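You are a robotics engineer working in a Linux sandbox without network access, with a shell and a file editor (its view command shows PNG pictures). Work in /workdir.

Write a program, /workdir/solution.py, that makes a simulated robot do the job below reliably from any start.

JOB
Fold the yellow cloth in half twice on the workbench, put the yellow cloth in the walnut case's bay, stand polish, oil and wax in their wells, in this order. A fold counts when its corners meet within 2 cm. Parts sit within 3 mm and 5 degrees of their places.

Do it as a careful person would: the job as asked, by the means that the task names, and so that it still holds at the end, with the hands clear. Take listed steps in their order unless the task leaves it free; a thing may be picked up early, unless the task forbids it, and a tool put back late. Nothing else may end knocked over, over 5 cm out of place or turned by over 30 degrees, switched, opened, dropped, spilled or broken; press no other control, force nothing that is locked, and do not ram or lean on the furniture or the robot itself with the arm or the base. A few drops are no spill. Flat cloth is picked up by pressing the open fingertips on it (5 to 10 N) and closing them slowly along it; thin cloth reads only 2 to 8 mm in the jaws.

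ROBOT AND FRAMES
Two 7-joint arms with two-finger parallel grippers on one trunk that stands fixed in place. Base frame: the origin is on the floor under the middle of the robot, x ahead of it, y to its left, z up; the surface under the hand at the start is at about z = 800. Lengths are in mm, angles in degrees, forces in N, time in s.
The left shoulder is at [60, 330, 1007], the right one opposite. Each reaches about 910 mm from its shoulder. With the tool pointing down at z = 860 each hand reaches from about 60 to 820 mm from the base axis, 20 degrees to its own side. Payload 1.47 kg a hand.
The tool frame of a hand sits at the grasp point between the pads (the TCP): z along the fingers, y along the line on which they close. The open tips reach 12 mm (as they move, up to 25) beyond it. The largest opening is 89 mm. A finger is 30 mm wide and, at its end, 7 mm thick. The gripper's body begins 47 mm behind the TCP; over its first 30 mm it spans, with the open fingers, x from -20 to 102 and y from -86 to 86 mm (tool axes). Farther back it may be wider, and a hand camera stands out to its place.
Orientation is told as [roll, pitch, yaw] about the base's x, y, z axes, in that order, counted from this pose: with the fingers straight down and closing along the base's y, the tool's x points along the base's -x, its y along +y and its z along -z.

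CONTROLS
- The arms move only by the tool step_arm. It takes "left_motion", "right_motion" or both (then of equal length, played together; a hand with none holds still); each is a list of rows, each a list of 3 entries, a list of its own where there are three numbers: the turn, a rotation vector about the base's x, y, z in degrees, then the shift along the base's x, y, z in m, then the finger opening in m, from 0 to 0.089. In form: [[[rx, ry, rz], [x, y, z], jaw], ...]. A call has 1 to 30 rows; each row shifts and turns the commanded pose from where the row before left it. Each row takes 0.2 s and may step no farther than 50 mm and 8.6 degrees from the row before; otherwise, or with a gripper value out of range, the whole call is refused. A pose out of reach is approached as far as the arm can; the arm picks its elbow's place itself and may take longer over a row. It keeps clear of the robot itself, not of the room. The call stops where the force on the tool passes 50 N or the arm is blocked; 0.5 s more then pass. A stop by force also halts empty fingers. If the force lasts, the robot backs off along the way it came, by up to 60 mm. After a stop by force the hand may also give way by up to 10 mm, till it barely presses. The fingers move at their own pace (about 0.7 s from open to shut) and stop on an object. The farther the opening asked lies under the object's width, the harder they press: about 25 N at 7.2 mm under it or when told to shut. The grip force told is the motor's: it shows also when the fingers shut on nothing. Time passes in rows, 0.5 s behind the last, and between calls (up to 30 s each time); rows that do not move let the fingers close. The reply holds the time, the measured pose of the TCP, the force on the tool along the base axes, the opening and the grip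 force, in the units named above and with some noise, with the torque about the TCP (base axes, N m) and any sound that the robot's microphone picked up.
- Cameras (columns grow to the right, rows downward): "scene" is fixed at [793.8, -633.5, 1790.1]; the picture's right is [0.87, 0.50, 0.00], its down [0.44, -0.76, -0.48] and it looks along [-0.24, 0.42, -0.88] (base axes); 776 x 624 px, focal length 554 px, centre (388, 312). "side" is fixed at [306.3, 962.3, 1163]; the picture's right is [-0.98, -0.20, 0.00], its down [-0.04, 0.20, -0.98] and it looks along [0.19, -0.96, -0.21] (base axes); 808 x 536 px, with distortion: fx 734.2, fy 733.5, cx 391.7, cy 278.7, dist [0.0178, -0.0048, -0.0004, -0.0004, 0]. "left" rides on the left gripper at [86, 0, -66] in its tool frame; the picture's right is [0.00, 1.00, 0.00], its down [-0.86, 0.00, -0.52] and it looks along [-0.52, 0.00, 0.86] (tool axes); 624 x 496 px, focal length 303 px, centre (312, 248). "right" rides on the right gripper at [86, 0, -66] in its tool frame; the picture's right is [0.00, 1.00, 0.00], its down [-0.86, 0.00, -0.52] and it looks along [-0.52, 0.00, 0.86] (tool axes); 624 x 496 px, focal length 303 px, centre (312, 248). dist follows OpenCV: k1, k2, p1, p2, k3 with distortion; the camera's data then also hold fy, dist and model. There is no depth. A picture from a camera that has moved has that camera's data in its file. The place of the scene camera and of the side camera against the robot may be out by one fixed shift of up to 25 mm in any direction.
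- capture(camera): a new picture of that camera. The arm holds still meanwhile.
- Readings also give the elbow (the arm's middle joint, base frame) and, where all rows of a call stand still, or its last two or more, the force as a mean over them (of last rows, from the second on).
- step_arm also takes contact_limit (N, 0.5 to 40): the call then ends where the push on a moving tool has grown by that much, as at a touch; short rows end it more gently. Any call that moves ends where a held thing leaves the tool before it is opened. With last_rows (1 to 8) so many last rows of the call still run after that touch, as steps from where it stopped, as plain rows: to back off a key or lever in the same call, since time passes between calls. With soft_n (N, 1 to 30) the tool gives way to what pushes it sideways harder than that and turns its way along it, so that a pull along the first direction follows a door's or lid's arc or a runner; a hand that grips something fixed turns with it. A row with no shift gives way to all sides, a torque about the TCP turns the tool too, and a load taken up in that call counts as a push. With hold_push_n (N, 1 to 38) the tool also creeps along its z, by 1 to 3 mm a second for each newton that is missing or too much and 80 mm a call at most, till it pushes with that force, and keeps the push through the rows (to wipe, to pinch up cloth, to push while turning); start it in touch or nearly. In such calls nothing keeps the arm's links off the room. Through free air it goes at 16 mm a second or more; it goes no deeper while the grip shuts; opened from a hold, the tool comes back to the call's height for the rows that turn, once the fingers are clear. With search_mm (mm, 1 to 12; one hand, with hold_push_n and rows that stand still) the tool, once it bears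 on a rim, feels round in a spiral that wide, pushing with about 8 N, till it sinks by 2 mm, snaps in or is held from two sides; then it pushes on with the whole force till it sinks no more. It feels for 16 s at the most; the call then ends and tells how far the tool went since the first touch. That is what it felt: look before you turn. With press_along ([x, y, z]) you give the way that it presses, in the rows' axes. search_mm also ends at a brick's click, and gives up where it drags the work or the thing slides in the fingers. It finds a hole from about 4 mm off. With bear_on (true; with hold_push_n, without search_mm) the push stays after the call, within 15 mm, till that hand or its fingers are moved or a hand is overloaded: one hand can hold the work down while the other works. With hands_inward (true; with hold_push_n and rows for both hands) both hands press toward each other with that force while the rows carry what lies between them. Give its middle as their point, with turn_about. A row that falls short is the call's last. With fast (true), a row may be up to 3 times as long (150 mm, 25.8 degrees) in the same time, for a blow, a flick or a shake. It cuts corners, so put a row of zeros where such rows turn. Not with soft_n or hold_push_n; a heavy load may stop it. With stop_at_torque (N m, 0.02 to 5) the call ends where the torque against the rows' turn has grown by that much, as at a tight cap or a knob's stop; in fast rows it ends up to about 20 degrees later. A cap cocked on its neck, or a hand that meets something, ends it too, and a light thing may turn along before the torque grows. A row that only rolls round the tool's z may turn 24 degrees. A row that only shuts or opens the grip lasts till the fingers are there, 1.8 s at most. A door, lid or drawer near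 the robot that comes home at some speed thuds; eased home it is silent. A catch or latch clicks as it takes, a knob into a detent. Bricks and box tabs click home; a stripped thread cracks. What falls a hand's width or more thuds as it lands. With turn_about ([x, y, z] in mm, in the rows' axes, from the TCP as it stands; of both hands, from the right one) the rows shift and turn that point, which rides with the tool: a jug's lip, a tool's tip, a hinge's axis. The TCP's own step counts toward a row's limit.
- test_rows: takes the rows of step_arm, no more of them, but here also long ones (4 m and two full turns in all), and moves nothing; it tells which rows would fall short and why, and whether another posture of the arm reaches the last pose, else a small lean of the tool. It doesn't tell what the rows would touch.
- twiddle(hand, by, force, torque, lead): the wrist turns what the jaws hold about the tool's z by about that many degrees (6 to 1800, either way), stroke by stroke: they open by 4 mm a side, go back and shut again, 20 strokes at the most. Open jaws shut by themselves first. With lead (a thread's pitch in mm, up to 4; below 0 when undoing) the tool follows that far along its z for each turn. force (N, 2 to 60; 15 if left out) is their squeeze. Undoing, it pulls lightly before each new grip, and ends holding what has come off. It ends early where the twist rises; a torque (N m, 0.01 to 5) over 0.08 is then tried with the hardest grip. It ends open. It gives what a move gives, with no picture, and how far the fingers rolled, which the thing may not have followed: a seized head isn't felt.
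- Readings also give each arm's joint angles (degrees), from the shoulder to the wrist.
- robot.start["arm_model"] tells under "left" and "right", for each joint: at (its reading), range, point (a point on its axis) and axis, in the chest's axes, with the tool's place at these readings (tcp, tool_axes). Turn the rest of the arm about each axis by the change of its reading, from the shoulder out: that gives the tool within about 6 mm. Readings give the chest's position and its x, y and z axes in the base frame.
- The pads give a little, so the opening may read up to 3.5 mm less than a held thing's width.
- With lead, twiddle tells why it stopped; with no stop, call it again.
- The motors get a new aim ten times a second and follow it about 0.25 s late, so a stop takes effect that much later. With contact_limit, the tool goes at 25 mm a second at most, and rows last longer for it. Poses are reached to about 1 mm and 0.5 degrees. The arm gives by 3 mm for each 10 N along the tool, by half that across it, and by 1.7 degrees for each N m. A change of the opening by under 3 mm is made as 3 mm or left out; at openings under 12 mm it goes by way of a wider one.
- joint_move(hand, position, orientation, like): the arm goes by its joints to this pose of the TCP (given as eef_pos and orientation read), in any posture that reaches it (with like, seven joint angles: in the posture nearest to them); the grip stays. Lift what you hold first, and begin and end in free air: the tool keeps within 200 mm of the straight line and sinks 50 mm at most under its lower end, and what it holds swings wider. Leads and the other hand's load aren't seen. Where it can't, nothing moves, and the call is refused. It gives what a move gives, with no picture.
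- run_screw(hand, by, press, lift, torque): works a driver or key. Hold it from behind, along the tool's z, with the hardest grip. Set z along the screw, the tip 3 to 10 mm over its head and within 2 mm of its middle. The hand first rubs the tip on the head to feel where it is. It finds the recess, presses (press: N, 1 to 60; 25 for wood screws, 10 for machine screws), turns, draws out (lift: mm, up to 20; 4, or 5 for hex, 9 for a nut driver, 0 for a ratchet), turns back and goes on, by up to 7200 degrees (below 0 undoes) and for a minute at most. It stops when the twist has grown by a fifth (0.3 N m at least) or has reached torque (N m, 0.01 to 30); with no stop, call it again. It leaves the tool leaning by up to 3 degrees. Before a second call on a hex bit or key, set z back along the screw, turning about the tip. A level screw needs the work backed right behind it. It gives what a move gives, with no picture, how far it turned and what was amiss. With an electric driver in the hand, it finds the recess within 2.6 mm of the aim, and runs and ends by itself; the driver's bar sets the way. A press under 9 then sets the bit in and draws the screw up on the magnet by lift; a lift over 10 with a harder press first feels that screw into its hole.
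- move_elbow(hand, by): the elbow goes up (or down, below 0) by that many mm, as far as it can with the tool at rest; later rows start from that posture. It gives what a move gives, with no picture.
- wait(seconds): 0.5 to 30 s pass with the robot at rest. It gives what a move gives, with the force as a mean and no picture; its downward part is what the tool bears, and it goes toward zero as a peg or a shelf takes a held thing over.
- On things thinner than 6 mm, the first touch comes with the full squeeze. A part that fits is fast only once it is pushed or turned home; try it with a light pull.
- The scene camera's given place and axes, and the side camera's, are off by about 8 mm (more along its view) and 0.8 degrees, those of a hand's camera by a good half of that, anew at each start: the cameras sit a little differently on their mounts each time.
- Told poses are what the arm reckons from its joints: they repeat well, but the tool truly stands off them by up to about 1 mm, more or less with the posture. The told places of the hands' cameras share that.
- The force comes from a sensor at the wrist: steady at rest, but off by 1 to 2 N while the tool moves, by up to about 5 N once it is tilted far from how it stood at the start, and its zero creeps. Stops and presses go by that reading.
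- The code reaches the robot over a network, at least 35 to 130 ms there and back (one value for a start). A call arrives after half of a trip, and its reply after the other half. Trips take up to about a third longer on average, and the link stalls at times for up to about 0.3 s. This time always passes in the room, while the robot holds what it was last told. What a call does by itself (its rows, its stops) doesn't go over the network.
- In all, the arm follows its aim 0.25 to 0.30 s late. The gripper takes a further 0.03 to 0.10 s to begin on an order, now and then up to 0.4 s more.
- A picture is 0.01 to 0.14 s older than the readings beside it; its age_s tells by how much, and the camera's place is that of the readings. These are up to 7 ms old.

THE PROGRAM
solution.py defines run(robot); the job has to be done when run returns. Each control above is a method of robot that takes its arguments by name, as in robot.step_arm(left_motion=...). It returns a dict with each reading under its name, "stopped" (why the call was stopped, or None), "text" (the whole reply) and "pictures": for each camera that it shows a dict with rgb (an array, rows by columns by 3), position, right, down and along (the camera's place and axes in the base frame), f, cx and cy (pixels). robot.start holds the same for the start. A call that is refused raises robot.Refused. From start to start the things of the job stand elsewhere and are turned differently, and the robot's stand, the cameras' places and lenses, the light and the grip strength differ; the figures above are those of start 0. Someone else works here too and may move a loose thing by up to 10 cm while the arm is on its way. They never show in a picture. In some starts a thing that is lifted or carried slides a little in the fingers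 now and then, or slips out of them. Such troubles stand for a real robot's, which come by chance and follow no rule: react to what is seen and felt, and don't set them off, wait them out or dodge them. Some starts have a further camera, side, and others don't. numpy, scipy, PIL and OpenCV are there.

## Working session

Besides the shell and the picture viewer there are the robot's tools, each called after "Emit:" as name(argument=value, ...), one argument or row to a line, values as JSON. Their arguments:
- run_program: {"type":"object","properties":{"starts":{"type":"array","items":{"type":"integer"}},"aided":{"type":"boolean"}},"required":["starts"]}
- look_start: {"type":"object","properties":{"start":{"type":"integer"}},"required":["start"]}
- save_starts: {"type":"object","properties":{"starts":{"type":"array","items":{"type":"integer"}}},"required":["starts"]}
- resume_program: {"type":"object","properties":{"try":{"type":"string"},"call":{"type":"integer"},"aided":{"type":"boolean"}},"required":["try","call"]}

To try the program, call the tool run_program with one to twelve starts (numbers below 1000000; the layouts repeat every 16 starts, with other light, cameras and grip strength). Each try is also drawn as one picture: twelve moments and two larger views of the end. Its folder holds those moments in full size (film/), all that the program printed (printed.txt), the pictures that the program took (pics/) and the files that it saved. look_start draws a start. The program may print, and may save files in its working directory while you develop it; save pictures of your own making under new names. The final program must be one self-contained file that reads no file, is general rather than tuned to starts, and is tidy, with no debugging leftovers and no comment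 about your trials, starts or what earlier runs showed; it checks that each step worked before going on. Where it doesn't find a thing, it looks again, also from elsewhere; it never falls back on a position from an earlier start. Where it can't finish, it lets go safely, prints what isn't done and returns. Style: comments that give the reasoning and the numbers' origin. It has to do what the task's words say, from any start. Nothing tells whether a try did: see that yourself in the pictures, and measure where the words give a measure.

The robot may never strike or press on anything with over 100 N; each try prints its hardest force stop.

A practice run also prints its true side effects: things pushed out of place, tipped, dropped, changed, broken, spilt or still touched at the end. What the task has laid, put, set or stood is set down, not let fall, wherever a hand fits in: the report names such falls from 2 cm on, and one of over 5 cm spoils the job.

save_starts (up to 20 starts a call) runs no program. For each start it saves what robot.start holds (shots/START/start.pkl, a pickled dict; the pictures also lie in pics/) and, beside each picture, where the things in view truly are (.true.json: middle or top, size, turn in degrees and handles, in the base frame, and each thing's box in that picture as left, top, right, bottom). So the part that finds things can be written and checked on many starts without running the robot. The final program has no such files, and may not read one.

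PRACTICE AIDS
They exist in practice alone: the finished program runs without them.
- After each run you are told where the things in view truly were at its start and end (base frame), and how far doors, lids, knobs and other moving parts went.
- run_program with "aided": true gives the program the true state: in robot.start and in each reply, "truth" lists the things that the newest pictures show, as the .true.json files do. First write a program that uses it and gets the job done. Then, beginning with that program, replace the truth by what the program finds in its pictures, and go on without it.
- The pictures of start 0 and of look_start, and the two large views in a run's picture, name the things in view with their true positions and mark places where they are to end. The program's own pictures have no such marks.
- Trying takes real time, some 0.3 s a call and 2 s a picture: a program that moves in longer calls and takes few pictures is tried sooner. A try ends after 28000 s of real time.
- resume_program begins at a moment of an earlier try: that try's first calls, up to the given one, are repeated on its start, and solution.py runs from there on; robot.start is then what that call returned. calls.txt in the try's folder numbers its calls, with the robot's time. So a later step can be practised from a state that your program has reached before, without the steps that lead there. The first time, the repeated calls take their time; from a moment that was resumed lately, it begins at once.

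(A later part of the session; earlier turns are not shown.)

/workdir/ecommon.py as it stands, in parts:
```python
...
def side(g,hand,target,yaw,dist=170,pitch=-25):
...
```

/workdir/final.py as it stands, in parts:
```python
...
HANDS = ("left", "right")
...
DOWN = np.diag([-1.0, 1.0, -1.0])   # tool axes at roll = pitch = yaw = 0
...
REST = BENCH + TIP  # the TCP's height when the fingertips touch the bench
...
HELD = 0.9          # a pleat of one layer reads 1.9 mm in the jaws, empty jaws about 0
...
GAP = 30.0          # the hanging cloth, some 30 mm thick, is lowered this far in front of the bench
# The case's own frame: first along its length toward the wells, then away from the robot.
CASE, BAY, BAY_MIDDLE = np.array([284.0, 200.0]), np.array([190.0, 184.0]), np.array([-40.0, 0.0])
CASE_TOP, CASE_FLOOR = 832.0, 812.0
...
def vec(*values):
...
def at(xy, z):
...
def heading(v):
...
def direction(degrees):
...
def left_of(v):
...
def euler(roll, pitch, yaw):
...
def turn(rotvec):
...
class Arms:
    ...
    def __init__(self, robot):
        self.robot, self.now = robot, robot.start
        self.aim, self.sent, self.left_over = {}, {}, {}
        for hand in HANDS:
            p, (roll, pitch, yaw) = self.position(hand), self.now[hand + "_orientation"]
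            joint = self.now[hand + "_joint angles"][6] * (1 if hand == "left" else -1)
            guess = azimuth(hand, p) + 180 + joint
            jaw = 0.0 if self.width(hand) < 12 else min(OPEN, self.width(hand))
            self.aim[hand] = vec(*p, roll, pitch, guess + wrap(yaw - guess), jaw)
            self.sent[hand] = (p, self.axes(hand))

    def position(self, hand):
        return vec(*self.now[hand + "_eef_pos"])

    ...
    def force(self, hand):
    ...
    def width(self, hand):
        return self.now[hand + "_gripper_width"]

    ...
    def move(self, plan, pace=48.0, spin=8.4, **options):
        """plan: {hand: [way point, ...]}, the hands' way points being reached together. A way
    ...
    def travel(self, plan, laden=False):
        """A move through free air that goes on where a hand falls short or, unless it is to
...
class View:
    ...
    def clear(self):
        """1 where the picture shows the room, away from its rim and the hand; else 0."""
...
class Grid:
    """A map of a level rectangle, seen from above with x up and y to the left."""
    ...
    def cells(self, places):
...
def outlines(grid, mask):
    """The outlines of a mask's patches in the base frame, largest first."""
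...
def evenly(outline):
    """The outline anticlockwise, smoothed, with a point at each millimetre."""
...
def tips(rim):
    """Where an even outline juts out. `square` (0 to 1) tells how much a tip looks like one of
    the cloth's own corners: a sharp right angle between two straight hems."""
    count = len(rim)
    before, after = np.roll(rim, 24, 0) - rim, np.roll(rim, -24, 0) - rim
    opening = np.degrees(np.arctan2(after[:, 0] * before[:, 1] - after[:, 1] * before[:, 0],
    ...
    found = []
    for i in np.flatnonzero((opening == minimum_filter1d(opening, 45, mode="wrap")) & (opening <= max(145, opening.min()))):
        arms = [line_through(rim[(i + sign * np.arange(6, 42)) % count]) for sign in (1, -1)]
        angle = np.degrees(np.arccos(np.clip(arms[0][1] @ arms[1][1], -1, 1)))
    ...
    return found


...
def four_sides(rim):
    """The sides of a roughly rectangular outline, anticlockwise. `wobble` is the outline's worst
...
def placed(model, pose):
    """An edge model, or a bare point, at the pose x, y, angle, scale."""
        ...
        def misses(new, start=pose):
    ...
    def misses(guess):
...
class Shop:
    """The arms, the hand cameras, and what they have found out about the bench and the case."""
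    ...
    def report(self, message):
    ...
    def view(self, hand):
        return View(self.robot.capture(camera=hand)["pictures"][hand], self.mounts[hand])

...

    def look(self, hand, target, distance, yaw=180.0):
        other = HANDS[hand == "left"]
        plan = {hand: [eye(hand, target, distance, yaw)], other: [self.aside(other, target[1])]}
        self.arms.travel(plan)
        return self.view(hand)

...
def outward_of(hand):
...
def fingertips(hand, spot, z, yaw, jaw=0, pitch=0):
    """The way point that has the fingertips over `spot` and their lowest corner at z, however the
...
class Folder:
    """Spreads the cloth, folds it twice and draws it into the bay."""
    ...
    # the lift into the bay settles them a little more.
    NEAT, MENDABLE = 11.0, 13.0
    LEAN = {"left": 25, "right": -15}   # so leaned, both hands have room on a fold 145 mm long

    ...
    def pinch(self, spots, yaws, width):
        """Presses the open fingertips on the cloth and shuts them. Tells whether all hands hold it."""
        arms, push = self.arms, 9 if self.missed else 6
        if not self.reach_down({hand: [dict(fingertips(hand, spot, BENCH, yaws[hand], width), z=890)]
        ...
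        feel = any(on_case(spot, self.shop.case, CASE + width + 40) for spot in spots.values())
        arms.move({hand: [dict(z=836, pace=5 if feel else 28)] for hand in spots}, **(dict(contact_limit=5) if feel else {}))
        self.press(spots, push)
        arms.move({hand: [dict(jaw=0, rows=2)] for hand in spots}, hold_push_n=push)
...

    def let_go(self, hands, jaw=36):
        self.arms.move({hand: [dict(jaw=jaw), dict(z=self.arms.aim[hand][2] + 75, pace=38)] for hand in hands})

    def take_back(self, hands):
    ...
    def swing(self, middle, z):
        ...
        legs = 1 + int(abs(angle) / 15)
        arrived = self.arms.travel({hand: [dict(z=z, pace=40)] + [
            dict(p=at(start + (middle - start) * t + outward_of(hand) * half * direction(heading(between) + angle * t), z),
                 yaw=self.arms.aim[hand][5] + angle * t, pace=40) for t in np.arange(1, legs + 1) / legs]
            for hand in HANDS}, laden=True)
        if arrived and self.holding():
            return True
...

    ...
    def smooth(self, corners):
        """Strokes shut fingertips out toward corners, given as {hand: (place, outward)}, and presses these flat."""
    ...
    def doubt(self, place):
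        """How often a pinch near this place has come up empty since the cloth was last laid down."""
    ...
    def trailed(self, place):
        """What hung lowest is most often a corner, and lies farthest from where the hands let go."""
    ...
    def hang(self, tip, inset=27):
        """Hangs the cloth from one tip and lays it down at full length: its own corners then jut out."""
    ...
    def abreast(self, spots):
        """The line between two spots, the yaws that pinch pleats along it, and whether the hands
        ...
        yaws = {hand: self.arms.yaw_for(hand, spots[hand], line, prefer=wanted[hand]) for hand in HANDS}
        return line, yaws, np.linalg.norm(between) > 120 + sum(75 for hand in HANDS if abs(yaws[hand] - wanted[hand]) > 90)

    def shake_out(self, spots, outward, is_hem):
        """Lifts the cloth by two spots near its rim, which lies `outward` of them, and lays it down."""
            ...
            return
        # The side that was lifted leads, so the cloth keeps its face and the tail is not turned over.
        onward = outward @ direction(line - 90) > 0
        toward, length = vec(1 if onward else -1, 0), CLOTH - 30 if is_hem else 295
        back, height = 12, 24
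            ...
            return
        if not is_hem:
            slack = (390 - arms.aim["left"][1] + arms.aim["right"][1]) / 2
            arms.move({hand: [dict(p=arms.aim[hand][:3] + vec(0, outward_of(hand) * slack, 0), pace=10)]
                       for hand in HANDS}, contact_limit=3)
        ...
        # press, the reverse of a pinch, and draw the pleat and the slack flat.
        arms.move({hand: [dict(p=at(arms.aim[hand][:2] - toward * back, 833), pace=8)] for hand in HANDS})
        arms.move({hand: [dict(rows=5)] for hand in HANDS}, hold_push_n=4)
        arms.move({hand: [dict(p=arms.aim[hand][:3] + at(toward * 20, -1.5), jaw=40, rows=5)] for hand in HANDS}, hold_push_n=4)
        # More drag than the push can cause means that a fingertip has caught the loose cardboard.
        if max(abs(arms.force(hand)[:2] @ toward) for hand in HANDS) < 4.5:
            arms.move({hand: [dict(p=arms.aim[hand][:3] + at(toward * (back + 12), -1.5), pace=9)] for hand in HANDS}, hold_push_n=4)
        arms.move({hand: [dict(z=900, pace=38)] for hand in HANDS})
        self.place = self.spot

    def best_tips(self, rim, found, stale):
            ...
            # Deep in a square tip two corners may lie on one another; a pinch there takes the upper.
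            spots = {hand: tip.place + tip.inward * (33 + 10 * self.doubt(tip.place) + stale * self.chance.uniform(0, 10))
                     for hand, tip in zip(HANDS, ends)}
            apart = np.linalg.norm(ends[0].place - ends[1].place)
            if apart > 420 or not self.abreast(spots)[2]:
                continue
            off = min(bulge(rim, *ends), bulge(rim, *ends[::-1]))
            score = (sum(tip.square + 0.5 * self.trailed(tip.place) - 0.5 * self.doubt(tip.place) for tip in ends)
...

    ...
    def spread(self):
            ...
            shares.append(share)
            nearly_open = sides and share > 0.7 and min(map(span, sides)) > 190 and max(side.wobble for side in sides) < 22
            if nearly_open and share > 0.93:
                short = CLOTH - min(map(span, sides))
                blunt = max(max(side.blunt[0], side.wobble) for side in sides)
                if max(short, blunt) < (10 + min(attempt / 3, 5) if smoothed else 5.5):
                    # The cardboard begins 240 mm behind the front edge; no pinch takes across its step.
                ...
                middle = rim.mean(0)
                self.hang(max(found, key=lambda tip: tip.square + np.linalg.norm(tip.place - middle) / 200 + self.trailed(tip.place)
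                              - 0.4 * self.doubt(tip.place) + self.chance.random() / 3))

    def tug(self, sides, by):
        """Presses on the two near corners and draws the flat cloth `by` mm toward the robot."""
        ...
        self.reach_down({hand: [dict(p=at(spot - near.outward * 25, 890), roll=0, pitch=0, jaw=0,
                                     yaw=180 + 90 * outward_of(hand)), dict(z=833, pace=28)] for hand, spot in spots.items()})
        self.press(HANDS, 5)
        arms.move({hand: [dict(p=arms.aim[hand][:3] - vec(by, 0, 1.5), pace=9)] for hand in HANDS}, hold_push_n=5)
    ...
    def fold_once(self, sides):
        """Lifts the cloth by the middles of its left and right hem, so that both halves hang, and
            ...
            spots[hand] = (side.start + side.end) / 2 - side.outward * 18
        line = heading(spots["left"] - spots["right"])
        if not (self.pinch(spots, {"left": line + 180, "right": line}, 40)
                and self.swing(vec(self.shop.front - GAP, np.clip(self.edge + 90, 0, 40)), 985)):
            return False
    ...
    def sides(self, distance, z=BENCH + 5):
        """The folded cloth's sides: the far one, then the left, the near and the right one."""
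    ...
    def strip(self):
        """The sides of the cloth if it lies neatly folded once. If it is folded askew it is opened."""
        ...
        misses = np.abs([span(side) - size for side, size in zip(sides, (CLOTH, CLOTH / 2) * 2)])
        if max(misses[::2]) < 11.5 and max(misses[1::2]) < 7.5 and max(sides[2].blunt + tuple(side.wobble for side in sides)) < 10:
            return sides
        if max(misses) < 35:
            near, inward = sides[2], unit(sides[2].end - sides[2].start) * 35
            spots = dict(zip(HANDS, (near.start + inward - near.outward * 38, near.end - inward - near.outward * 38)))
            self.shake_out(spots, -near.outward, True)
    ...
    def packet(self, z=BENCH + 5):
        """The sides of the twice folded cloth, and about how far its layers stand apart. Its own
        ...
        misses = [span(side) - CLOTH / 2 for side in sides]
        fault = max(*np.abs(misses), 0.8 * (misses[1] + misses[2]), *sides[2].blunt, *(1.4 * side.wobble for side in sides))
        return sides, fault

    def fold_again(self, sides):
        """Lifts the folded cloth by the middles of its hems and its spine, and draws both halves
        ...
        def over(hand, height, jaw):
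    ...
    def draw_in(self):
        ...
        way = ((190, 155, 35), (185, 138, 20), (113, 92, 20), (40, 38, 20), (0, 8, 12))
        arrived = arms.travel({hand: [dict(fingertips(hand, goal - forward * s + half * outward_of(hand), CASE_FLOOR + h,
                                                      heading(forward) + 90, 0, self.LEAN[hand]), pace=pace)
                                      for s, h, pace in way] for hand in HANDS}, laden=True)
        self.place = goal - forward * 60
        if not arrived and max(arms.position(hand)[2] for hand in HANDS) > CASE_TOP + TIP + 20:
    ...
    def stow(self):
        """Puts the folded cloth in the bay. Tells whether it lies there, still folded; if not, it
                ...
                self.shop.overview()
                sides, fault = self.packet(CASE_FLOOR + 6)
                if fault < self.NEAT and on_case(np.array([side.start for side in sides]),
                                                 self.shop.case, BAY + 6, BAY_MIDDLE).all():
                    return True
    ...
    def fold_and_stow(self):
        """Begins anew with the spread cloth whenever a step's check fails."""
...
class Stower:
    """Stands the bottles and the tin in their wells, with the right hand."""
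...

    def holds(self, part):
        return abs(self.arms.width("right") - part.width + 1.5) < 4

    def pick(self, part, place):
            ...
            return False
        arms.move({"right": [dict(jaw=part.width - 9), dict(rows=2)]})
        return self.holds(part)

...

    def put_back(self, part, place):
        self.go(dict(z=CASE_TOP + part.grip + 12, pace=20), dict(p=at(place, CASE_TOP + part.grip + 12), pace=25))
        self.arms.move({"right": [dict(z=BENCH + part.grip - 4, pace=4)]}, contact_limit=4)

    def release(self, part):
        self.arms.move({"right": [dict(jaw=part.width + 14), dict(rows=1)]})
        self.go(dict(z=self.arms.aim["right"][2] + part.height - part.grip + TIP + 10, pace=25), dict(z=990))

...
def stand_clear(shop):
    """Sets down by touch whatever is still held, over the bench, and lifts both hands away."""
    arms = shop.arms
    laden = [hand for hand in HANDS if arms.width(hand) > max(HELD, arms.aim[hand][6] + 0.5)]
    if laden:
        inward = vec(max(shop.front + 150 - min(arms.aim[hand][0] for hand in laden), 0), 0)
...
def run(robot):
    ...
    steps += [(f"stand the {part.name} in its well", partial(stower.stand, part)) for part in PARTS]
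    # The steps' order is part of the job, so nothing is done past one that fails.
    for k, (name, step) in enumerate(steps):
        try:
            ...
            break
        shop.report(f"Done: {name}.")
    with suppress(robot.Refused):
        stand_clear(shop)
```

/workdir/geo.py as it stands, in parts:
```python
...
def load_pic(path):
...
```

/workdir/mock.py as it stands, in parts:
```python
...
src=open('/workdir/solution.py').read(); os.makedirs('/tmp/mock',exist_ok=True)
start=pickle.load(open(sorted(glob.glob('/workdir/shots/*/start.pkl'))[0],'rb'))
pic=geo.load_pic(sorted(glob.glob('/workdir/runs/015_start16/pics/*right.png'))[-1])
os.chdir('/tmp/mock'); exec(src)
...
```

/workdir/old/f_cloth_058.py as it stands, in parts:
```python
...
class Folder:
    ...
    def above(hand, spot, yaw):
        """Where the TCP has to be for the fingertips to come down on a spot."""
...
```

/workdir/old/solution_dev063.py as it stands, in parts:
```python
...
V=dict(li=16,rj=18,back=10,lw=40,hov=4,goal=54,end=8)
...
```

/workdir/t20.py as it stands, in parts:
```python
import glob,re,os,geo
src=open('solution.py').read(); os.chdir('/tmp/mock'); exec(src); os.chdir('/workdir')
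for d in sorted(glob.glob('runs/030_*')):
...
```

```bash
cd /workdir; python3 - <<'E'
s=open('/workdir/final.py').read()
def rep(a,b,n=1):
    global s
    assert s.count(a)==n,(s.count(a),a)
    s=s.replace(a,b)
rep('''    for i in np.flatnonzero((opening == minimum_filter1d(opening, 45, mode="wrap")) & (opening <= max(145, opening.min()))):
''','''    sharpest = opening == minimum_filter1d(opening, 45, mode="wrap")
    for i in np.flatnonzero(sharpest & (opening <= max(145, opening.min()))):
''')
rep('''        arms.move({hand: [dict(z=836, pace=5 if feel else 28)] for hand in spots}, **(dict(contact_limit=5) if feel else {}))
''','''        options = dict(pace=5, contact_limit=5) if feel else dict(pace=28)
        arms.move({hand: [dict(z=REST + 11)] for hand in spots}, **options)
''')
rep('''        arrived = self.arms.travel({hand: [dict(z=z, pace=40)] + [
            dict(p=at(start + (middle - start) * t + outward_of(hand) * half * direction(heading(between) + angle * t), z),
                 yaw=self.arms.aim[hand][5] + angle * t, pace=40) for t in np.arange(1, legs + 1) / legs]
            for hand in HANDS}, laden=True)
''','''
        def point(hand, t):
            beside = outward_of(hand) * half * direction(heading(between) + angle * t)
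            return dict(p=at(start + (middle - start) * t + beside, z), yaw=self.arms.aim[hand][5] + angle * t, pace=40)

        arrived = self.arms.travel({hand: [dict(z=z, pace=40)] + [point(hand, t) for t in np.arange(1, legs + 1) / legs]
                                    for hand in HANDS}, laden=True)
''')
rep('''        return line, yaws, np.linalg.norm(between) > 120 + sum(75 for hand in HANDS if abs(yaws[hand] - wanted[hand]) > 90)
''','''        needed = 120 + sum(75 for hand in HANDS if abs(yaws[hand] - wanted[hand]) > 90)
        return line, yaws, np.linalg.norm(between) > needed
''')
a=s.index("        arms.move({hand: [dict(p=arms.aim[hand][:3] + at(toward * 20, -1.5), jaw=40"); b=s.index("        arms.move({hand: [dict(z=900, pace=38)]")
s=s[:a]+'''        arms.move({hand: [dict(p=arms.aim[hand][:3] + at(toward * 20, -1.5), jaw=40, rows=5)] for hand in HANDS},
                  hold_push_n=4)
        # Sliding takes under 2 N; twice that means that a fingertip drags the loose cardboard along.
        if max(abs(arms.force(hand)[:2] @ toward) for hand in HANDS) < 4:
            arms.move({hand: [dict(p=arms.aim[hand][:3] + at(toward * (back + 12), 0), pace=9)] for hand in HANDS},
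                      hold_push_n=4)
'''+s[b:]
rep('''            spots = {hand: tip.place + tip.inward * (33 + 10 * self.doubt(tip.place) + stale * self.chance.uniform(0, 10))
                     for hand, tip in zip(HANDS, ends)}
''','''            insets = [33 + 10 * self.doubt(tip.place) + stale * self.chance.uniform(0, 10) for tip in ends]
            spots = {hand: tip.place + tip.inward * inset for hand, tip, inset in zip(HANDS, ends, insets)}
''')
rep('''            if apart > 420 or not self.abreast(spots)[2]:
                continue
''','''            if apart > 420 or not self.abreast(spots)[2]:       # the cloth's diagonal is 409 mm
                continue
            # Likely are square tips a side's length apart with a straight hem between them.
''')
rep('''            nearly_open = sides and share > 0.7 and min(map(span, sides)) > 190 and max(side.wobble for side in sides) < 22
''','''            # Four fairly straight sides round most of the cloth's area: only flaps are left to open.
            nearly_open = (sides and share > 0.7 and min(map(span, sides)) > 190
                           and max(side.wobble for side in sides) < 22)
''')
rep('''                if max(short, blunt) < (10''','''                # A corner that is curled by a few millimetres hangs out when the cloth is lifted.
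                if max(short, blunt) < (10''')
rep('''                self.hang(max(found, key=lambda tip: tip.square + np.linalg.norm(tip.place - middle) / 200 + self.trailed(tip.place)
                              - 0.4 * self.doubt(tip.place) + self.chance.random() / 3))
''','''                self.hang(max(found, key=lambda tip: tip.square + np.linalg.norm(tip.place - middle) / 200
                              + self.trailed(tip.place) - 0.4 * self.doubt(tip.place) + self.chance.random() / 3))
''')
rep('''                                     yaw=180 + 90 * outward_of(hand)), dict(z=833, pace=28)] for hand, spot in spots.items()})
''','''                                     yaw=180 + 90 * outward_of(hand)), dict(z=REST + 8, pace=28)]
                         for hand, spot in spots.items()})
''')
rep('''- toward * back, 833)''','''- toward * back, REST + 8)''')
rep('''        if max(misses[::2]) < 11.5 and max(misses[1::2]) < 7.5 and max(sides[2].blunt + tuple(side.wobble for side in sides)) < 10:
''','''        ragged = max(*sides[2].blunt, *(side.wobble for side in sides))
        # Hems that miss each other make a short side longer by half as much: 7.5 mm means 15 apart.
        if max(misses[::2]) < 11.5 and max(misses[1::2]) < 7.5 and ragged < 10:
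''')
rep('''        fault = max(*np.abs(misses), 0.8 * (misses[1] + misses[2]), *sides[2].blunt, *(1.4 * side.wobble for side in sides))
        return sides, fault
''','''        return sides, max(*np.abs(misses), 0.8 * (misses[1] + misses[2]), *sides[2].blunt,
                          *(1.4 * side.wobble for side in sides))
''')
rep('''        arrived = arms.travel({hand: [dict(fingertips(hand, goal - forward * s + half * outward_of(hand), CASE_FLOOR + h,
                                                      heading(forward) + 90, 0, self.LEAN[hand]), pace=pace)
''','''        arrived = arms.travel({hand: [dict(fingertips(hand, goal - forward * s + half * outward_of(hand),
                                                      CASE_FLOOR + h, heading(forward) + 90, 0, self.LEAN[hand]),
                                           pace=pace)
''')
rep('NEAT, MENDABLE = 11.0, 13.0','NEAT, MENDABLE = 10.5, 13.0')
rep('''        """Presses the open fingertips on the cloth and shuts them. Tells whether all hands hold it."""''',
'''        """Presses the open fingertips on the cloth and shuts them. Tells whether all hands hold it.
        Of the 5 to 10 N that pick up flat cloth, more is used after a miss."""''')
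rep('''    def let_go(self, hands, jaw=36):
''','''    def let_go(self, hands, jaw=36):
        """Opens the fingers, and lifts them clear of the cloth and the case's walls."""
''')
rep('''        # The side that was lifted leads, so the cloth keeps its face and the tail is not turned over.
''','''        # The side that was lifted leads, so the cloth keeps its face and the tail is not turned over.
        # From a hem it hangs a side's length less the pinch's inset; from two tips a little longer.
''')
rep('''        if not is_hem:
            slack =''','''        if not is_hem:
            # The tips may lie nearer than on the open cloth, so the hands part until it is taut.
            slack =''')
rep('''        line = heading(spots["left"] - spots["right"])
        if not (self.pinch''','''        line = heading(spots["left"] - spots["right"])
        # At z = 985 the halves, 145 mm long, hang free of the bench.
        if not (self.pinch''')
rep('''        if max(misses) < 35:
            near,''','''        if max(misses) < 35:
            # A pinch at the hems takes the top layer, and the fold drops open below it.
            near,''')
rep('''    def holds(self, part):
''','''    def holds(self, part):
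        """The pads give, so a held part reads up to 3.5 mm less than its width."""
''')
rep('''    def put_back(self, part, place):
''','''    def put_back(self, part, place):
        """Sets a part that did not go in down by touch, where it was taken from."""
''')
rep('''    def release(self, part):
''','''    def release(self, part):
        """Opens just enough to clear the neighbours, and rises straight up."""
''')
rep('''        arms.move({"right": [dict(jaw=part.width - 9), dict(rows=2)]})
''','''        arms.move({"right": [dict(jaw=part.width - 9), dict(rows=2)]})      # over 7.2 mm under: the full 25 N
''')
rep('''    def look(self, hand, target, distance, yaw=180.0):
''','''    def look(self, hand, target, distance, yaw=180.0):
        """A hand camera's view of `target` from that far above."""
''')
rep('''# The case's own frame: first along its length toward the wells, then away from the robot.
''','''# Sizes are measured on the things themselves, and places on the case in its own frame: first along
# its length toward the wells, then away from the robot.
''')
open('/workdir/final.py','w').write(s)
E
awk 'length>120{print FNR": "$0}' final.py
cat > chk.py <<'E'
import ast,builtins,symtable,sys,re
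src=open(sys.argv[1]).read(); t=symtable.symtable(src,'f','exec'); top={s.get_name() for s in t.get_symbols() if s.is_assigned() or s.is_imported()}
used=set()
def walk(t):
    for s in t.get_symbols():
        if s.is_global() and s.is_referenced():
            used.add(s.get_name())
            if s.get_name() not in top and not hasattr(builtins,s.get_name()): print('UNDEFINED',s.get_name(),t.get_name())
        if t.get_type()=='function' and s.is_local() and not s.is_referenced() and s.get_name()!='_' and not s.get_name().startswith('.'):
            if not any(s.get_name() in [x.get_name() for x in c.get_symbols()] for c in t.get_children()): print('unused local',s.get_name(),t.get_name())
    for c in t.get_children(): walk(c)
walk(t); print('unused top',top-used)
tree=ast.parse(src); attrs={n.attr for n in ast.walk(tree) if isinstance(n,ast.Attribute) and isinstance(n.ctx,ast.Load)}
for c in tree.body:
    if isinstance(c,ast.ClassDef):
        own={f.name for f in c.body if isinstance(f,ast.FunctionDef)}|{n.attr for n in ast.walk(c) if isinstance(n,ast.Attribute) and isinstance(n.ctx,ast.Store)}|{x.id for a in c.body if isinstance(a,ast.Assign) for x in ast.walk(a.targets[0]) if isinstance(x,ast.Name)}
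        print(c.name,'unused',own-attrs-{'__init__'},'missing',{n.attr for n in ast.walk(c) if isinstance(n,ast.Attribute) and isinstance(n.value,ast.Name) and n.value.id=='self'}-own)
E
python3 chk.py final.py; grep -n "log(\|V\[\|tell(\|shot(\|open(\|truth" final.py
```

```text
unused local aims move
unused local rows move
unused local reached move
unused local grid outlines
unused local run evenly
unused local count tips
unused local blunt four_sides
unused local sides corners_of
unused local rows press
unused local yaws pinch
unused local jaw let_go
unused local aim take_back
unused local shift take_back
unused local legs swing
unused local point swing
unused local toward sweep
unused local way sweep
unused local place trailed
unused local self abreast
unused local back shake_out
unused local slack shake_out
unused local over take_lip
unused local half draw_in
unused local way draw_in
unused local axes room
unused local inward stand_clear
unused local stower run
unused top {'run'}
Arms unused set() missing set()
View unused set() missing set()
Grid unused set() missing set()
Unfinished unused set() missing set()
Shop unused set() missing set()
Folder unused set() missing set()
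Stower unused set() missing set()
384:    return np.log(cv2.GaussianBlur(view.rgb.astype(np.float32), (0, 0), 0.8) + 4)
408:    plausible = (green > np.log(30)) & (red - green > np.median((red - green)[wood]) - 0.17)
```

```bash
cd /workdir; cat > mock2.py <<'E'
import pickle,glob,os,sys,numpy as np,geo,json
src=open(sys.argv[1]).read(); os.makedirs('/tmp/mock',exist_ok=True)
start=pickle.load(open(sorted(glob.glob('/workdir/shots/*/start.pkl'))[0],'rb'))
pic=geo.load_pic(sorted(glob.glob('/workdir/runs/015_start16/pics/*right.png'))[-1])
os.chdir('/tmp/mock'); exec(src)
CALLS=[]
class Mock:
    class Refused(Exception): pass
    def __init__(s):
        s.start=start; s.st={k:v for k,v in start.items() if k!='pictures'}; s.held=4.0
        s.P={h:[vec(*start[h+'_eef_pos']),euler(*start[h+'_orientation'])] for h in HANDS}
    def reply(s): return dict(s.st,stopped=None,text='')
    def step_arm(s,**kw):
        json.dumps(kw)
        for h in HANDS:
            R=kw.get(h+'_motion',[]); assert len(R)<=30
            for t,d,j in R:
                assert np.linalg.norm(t)<=8.6 and np.linalg.norm(d)<=0.05 and 0<=j<=0.089,(t,d,j)
                s.P[h]=[s.P[h][0]+vec(*d)*1000,turn(t)@s.P[h][1]]; s.st[h+'_gripper_width']=round(max(j*1000,s.held),1)
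            s.st[h+'_eef_pos']=s.P[h][0].round(1).tolist(); s.st[h+'_orientation']=Rotation.from_matrix(s.P[h][1]@DOWN).as_euler('xyz',degrees=True).round(1).tolist()
        n=max(len(kw.get(h+'_motion',[])) for h in HANDS); s.st['time']+=0.2*n+0.5
        print('  ',n,*[(h[0],s.st[h+'_eef_pos'],s.st[h+'_gripper_width']) for h in HANDS if h+'_motion' in kw],{k:v for k,v in kw.items() if 'motion' not in k}) if SHOW[0] else 0
        return s.reply()
    def capture(s,camera): return dict(s.reply(),pictures={camera:pic})
SHOW=[1]
def rect(c,a,b,ang=0):
    m=np.zeros((900,900),np.uint8); G=Grid(c,449.5); d=direction(ang); e=left_of(d)
    cv2.fillPoly(m,[G.cells([vec(*c)+d*a/2*i+e*b/2*j for i,j in ((1,1),(1,-1),(-1,-1),(-1,1))]).astype(np.int32)],1); return evenly(outlines(G,m)[0])
def S(c,a,b):
    s=four_sides(rect(c,a,b)); k=max(range(4),key=lambda k:s[k].outward[0]); return s[k:]+s[:k]
m=Mock(); shop=Shop(m); shop.case=vec(558,-314,-92,1); shop.front=200
if 'V' in globals(): V.update(until=1e9,again=0)
f=Folder(shop)
print('pinch'); f.pinch({'left':vec(700,400)},{'left':200},40); f.pinch({'right':vec(560,-300)},{'right':180},60)
print('smooth'); f.smooth({'left':(vec(600,300),vec(1,0))}); f.tug(S((450,100),289,289),40)
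print('shake'); f.shake_out({'left':vec(500,200),'right':vec(400,-60)},vec(1,0),True); f.shake_out({'left':vec(500,200),'right':vec(500,-60)},vec(-1,0),False)
print('M1',f.fold_once(S((400,100),289,289)))
f.sides=lambda d,z=0:S((330,0),144,289); print('strip',bool(f.strip())); f.sides=lambda d,z=0:S((330,0),164,289); print('strip',bool(f.strip()))
print('M2',f.fold_again(S((330,20),144,289)))
f.sides=lambda d,z=0:S((shop.front+130,0),144,144) if z<810 else S(placed(BAY_MIDDLE,shop.case),144,144); shop.overview=lambda:0
print('stow',f.stow())
if 'stand_clear' in globals():
    SHOW[0]=0
    for held in (4.0,2.0,1.0,0.0):
      for case,front in (((659,-363,-92,1),304),((560,-315,-92,1),200),((616,-75,-88,1),252)):
        m.held=held; shop.case=vec(*case); shop.front=front
        print('#',held,f.fold_again(S((front+130,20),144,289)),f.stow())
    m.held=4; f.outline=lambda *a:rect((450,100),150,250,20); m.st['time']=2200
    try: f.fold_and_stow()
    except Unfinished as e: print('#',e)
    SHOW[0]=1; f.pinch({'left':vec(300,200)},{'left':200},40); print('# clear'); stand_clear(shop)
    print('# run'); SHOW[0]=0; m=Mock(); run(m)
    Shop.survey=lambda s:(setattr(s,'case',vec(558,-314,-92,1)),setattr(s,'front',200)); Folder.fold_and_stow=lambda s:0; m=Mock(); run(m)
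    Stower.locate=lambda s,p,v:(setattr(m,'held',p.width-1),vec(560,-520))[1]; Stower.pick=lambda s,p,x:True; Stower.insert=lambda s,p,feel:True; Stower.seated=lambda *a:True; m=Mock(); run(m)
E
python3 mock2.py /workdir/old/solution_dev063.py > /tmp/a.txt 2>&1; python3 mock2.py /workdir/final.py > /tmp/b.txt 2>&1; diff /tmp/a.txt /tmp/b.txt | cut -c1-200
```

```text
38c38,39
<    8 ('l', [506.0, 182.3, 831.5], 40.0) ('r', [506.0, -96.3, 831.5], 40.0) {'hold_push_n': 4}
---
>    5 ('l', [482.0, 182.3, 831.5], 40.0) ('r', [482.0, -96.3, 831.5], 40.0) {'hold_push_n': 4}
>    3 ('l', [506.0, 182.3, 831.5], 40.0) ('r', [506.0, -96.3, 831.5], 40.0) {'hold_push_n': 4}
53c54,55
<    8 ('l', [263.0, 234.0, 831.5], 40.0) ('r', [263.0, -148.0, 831.5], 40.0) {'hold_push_n': 4}
---
>    5 ('l', [287.0, 234.0, 831.5], 40.0) ('r', [287.0, -148.0, 831.5], 40.0) {'hold_push_n': 4}
>    3 ('l', [263.0, 234.0, 831.5], 40.0) ('r', [263.0, -148.0, 831.5], 40.0) {'hold_push_n': 4}
78c80,81
<    8 ('l', [506.0, 152.5, 831.5], 40.0) ('r', [506.0, -66.5, 831.5], 40.0) {'hold_push_n': 4}
---
>    5 ('l', [482.0, 152.5, 831.5], 40.0) ('r', [482.0, -66.5, 831.5], 40.0) {'hold_push_n': 4}
>    3 ('l', [506.0, 152.5, 831.5], 40.0) ('r', [506.0, -66.5, 831.5], 40.0) {'hold_push_n': 4}
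86,94c89,97
<    6 ('l', [267.4, 20.0, 835.6], 45.0) {}
<    6 ('l', [267.4, 20.0, 835.6], 45.0) ('r', [390.0, 20.0, 833.8], 45.0) {'hold_push_n': 8}
<    4 ('l', [267.4, 20.0, 835.6], 45.0) ('r', [390.0, 20.0, 833.8], 45.0) {'hold_push_n': 8}
<    4 ('l', [267.4, 20.0, 835.6], 45.0) ('r', [390.0, 20.0, 833.8], 45.0) {'hold_push_n': 8}
<    2 ('l', [267.4, 20.0, 835.6], 4.0) ('r', [390.0, 20.0, 833.8], 4.0) {'hold_push_n': 8}
<    4 ('l', [267.4, 20.0, 884.8], 4.0) ('r', [390.0, 20.0, 884.8], 4.0) {}
<    17 ('l', [152.0, 61.3, 985.0], 4.0) ('r', [152.0, -61.3, 985.0], 4.0) {}
<    14 ('l', [385.0, 61.3, 837.0], 4.0) ('r', [385.0, -61.3, 837.0], 4.0) {}
<    3 ('l', [385.0, 61.3, 912.0], 36.0) ('r', [385.0, -61.3, 912.0], 36.0) {}
---
>    6 ('l', [266.4, 20.0, 835.6], 45.0) {}
>    6 ('l', [266.4, 20.0, 835.6], 45.0) ('r', [390.0, 20.0, 833.8], 45.0) {'hold_push_n': 8}
>    4 ('l', [266.4, 20.0, 835.6], 45.0) ('r', [390.0, 20.0, 833.8], 45.0) {'hold_push_n': 8}
>    4 ('l', [266.4, 20.0, 835.6], 45.0) ('r', [390.0, 20.0, 833.8], 45.0) {'hold_push_n': 8}
>    2 ('l', [266.4, 20.0, 835.6], 4.0) ('r', [390.0, 20.0, 833.8], 4.0) {'hold_push_n': 8}
>    4 ('l', [266.4, 20.0, 884.8], 4.0) ('r', [390.0, 20.0, 884.8], 4.0) {}
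>    17 ('l', [152.0, 61.8, 985.0], 4.0) ('r', [152.0, -61.8, 985.0], 4.0) {}
>    14 ('l', [385.0, 61.8, 837.0], 4.0) ('r', [385.0, -61.8, 837.0], 4.0) {}
>    3 ('l', [385.0, 61.8, 912.0], 36.0) ('r', [385.0, -61.8, 912.0], 36.0) {}
100,101c103,104
<    25 ('l', [620.0, -207.9, 849.3], 4.0) ('r', [616.3, -335.5, 848.1], 4.0) {}
<    3 ('l', [620.0, -207.9, 924.3], 30.0) ('r', [616.3, -335.5, 923.1], 30.0) {}
---
>    25 ('l', [616.2, -208.0, 849.2], 4.0) ('r', [612.3, -335.4, 848.1], 4.0) {}
>    3 ('l', [616.2, -208.0, 924.2], 30.0) ('r', [612.3, -335.4, 923.1], 30.0) {}
102a106,142
> # 4.0 True True
> # 4.0 True True
> # 4.0 True True
> # 2.0 False True
> # 2.0 False True
> # 2.0 False True
> # 1.0 False True
> # 1.0 False True
> # 1.0 False True
> # 0.0 False False
> # 0.0 False False
> # 0.0 False False
> # the cloth could not be spread and folded neatly in time
>    10 ('l', [300.0, 200.0, 890.0], 40.0) ('r', [330.0, -450.0, 1080.0], 40.0) {}
>    2 ('l', [300.0, 200.0, 836.0], 40.0) {}
>    6 ('l', [300.0, 200.0, 836.0], 40.0) {'hold_push_n': 6}
>    4 ('l', [300.0, 200.0, 836.0], 40.0) {'hold_push_n': 6}
>    4 ('l', [300.0, 200.0, 836.0], 40.0) {'hold_push_n': 6}
>    2 ('l', [300.0, 200.0, 836.0], 4) {'hold_push_n': 6}
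>    1 ('l', [300.0, 200.0, 855.6], 4) {}
> # clear
>    8 ('l', [402.0, 200.0, 1050.0], 4) {}
>    30 ('l', [402.0, 200.0, 900.0], 4) {'contact_limit': 4}
>    15 ('l', [402.0, 200.0, 825.0], 4) {'contact_limit': 4}
>    3 ('l', [402.0, 200.0, 825.0], 29.0) {}
>    5 ('l', [402.0, 200.0, 1050.0], 29.0) ('r', [330.0, -450.0, 1080.0], 40.0) {}
> # run
> 16 s: Done: find the case.
> 27 s: Stopped, because the cloth was not found. Not done: fold the cloth twice and put it in the bay; stand the polish in its well; stand the oil in its well; stand the wax in its well.
> 0 s: Done: find the case.
> 0 s: Done: fold the cloth twice and put it in the bay.
> 84 s: Stopped, because the polish does not stand in its well. Not done: stand the polish in its well; stand the oil in its well; stand the wax in its well.
> 0 s: Done: find the case.
> 0 s: Done: fold the cloth twice and put it in the bay.
> 9 s: Done: stand the polish in its well.
> 13 s: Done: stand the oil in its well.
> 16 s: Done: stand the wax in its well.
```

```bash
cd /workdir; python3 - <<'E'
s=open('/workdir/final.py').read()
def rep(a,b,n=1):
    global s
    assert s.count(a)==n,(s.count(a),a)
    s=s.replace(a,b)
rep('''    laden = [hand for hand in HANDS if arms.width(hand) > max(HELD, arms.aim[hand][6] + 0.5)]
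''','''    # Open jaws show no grip force, and jaws shut on nothing show no opening.
    laden = [hand for hand in HANDS if arms.now[hand + "_grasp_force"] > 3 and arms.width(hand) > HELD]
''')
rep('''            break
        shop.report(f"Done: {name}.")
    with suppress(robot.Refused):
        stand_clear(shop)
''','''            with suppress(robot.Refused):
                stand_clear(shop)
            return
        shop.report(f"Done: {name}.")
''')
rep('''    # The steps' order is part of the job, so nothing is done past one that fails.
''','''    # The steps' order is part of the job, so nothing is done past one that fails. Each step ends
    # with a look from high above, which leaves both hands clear.
''')
rep('''                sides, fault = self.packet(CASE_FLOOR + 6)
''','''                sides, fault = self.packet(CASE_FLOOR + 6)
                self.shop.report(f"In the bay the cloth's layers are seen {fault:.0f} mm apart.")
''')
open('/workdir/final.py','w').write(s)
E
python3 chk.py final.py | grep -v "unused local"; sed -i "s/s.st\[h+'_gripper_width'\]=round(max(j\*1000,s.held),1)/s.st[h+'_gripper_width']=round(max(j*1000,s.held),1); s.st[h+'_grasp_force']=20*(j*1000<s.held)/" mock2.py; python3 mock2.py /workdir/final.py 2>&1 | tail -24 | cut -c1-160; cp final.py solution.py
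```

```text
unused top {'run'}
Arms unused set() missing set()
View unused set() missing set()
Grid unused set() missing set()
Unfinished unused set() missing set()
Shop unused set() missing set()
Folder unused set() missing set()
Stower unused set() missing set()
   10 ('l', [300.0, 200.0, 890.0], 40.0) ('r', [330.0, -450.0, 1080.0], 40.0) {}
   2 ('l', [300.0, 200.0, 836.0], 40.0) {}
   6 ('l', [300.0, 200.0, 836.0], 40.0) {'hold_push_n': 6}
   4 ('l', [300.0, 200.0, 836.0], 40.0) {'hold_push_n': 6}
   4 ('l', [300.0, 200.0, 836.0], 40.0) {'hold_push_n': 6}
   2 ('l', [300.0, 200.0, 836.0], 4) {'hold_push_n': 6}
   1 ('l', [300.0, 200.0, 855.6], 4) {}
# clear
   8 ('l', [402.0, 200.0, 1050.0], 4) {}
   30 ('l', [402.0, 200.0, 900.0], 4) {'contact_limit': 4}
   15 ('l', [402.0, 200.0, 825.0], 4) {'contact_limit': 4}
   3 ('l', [402.0, 200.0, 825.0], 29.0) {}
   5 ('l', [402.0, 200.0, 1050.0], 29.0) ('r', [330.0, -450.0, 1080.0], 40.0) {}
# run
16 s: Done: find the case.
27 s: Stopped, because the cloth was not found. Not done: fold the cloth twice and put it in the bay; stand the polish in its well; stand the oil in its well; s
0 s: Done: find the case.
0 s: Done: fold the cloth twice and put it in the bay.
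84 s: Stopped, because the polish does not stand in its well. Not done: stand the polish in its well; stand the oil in its well; stand the wax in its well.
0 s: Done: find the case.
0 s: Done: fold the cloth twice and put it in the bay.
9 s: Done: stand the polish in its well.
13 s: Done: stand the oil in its well.
16 s: Done: stand the wax in its well.
```

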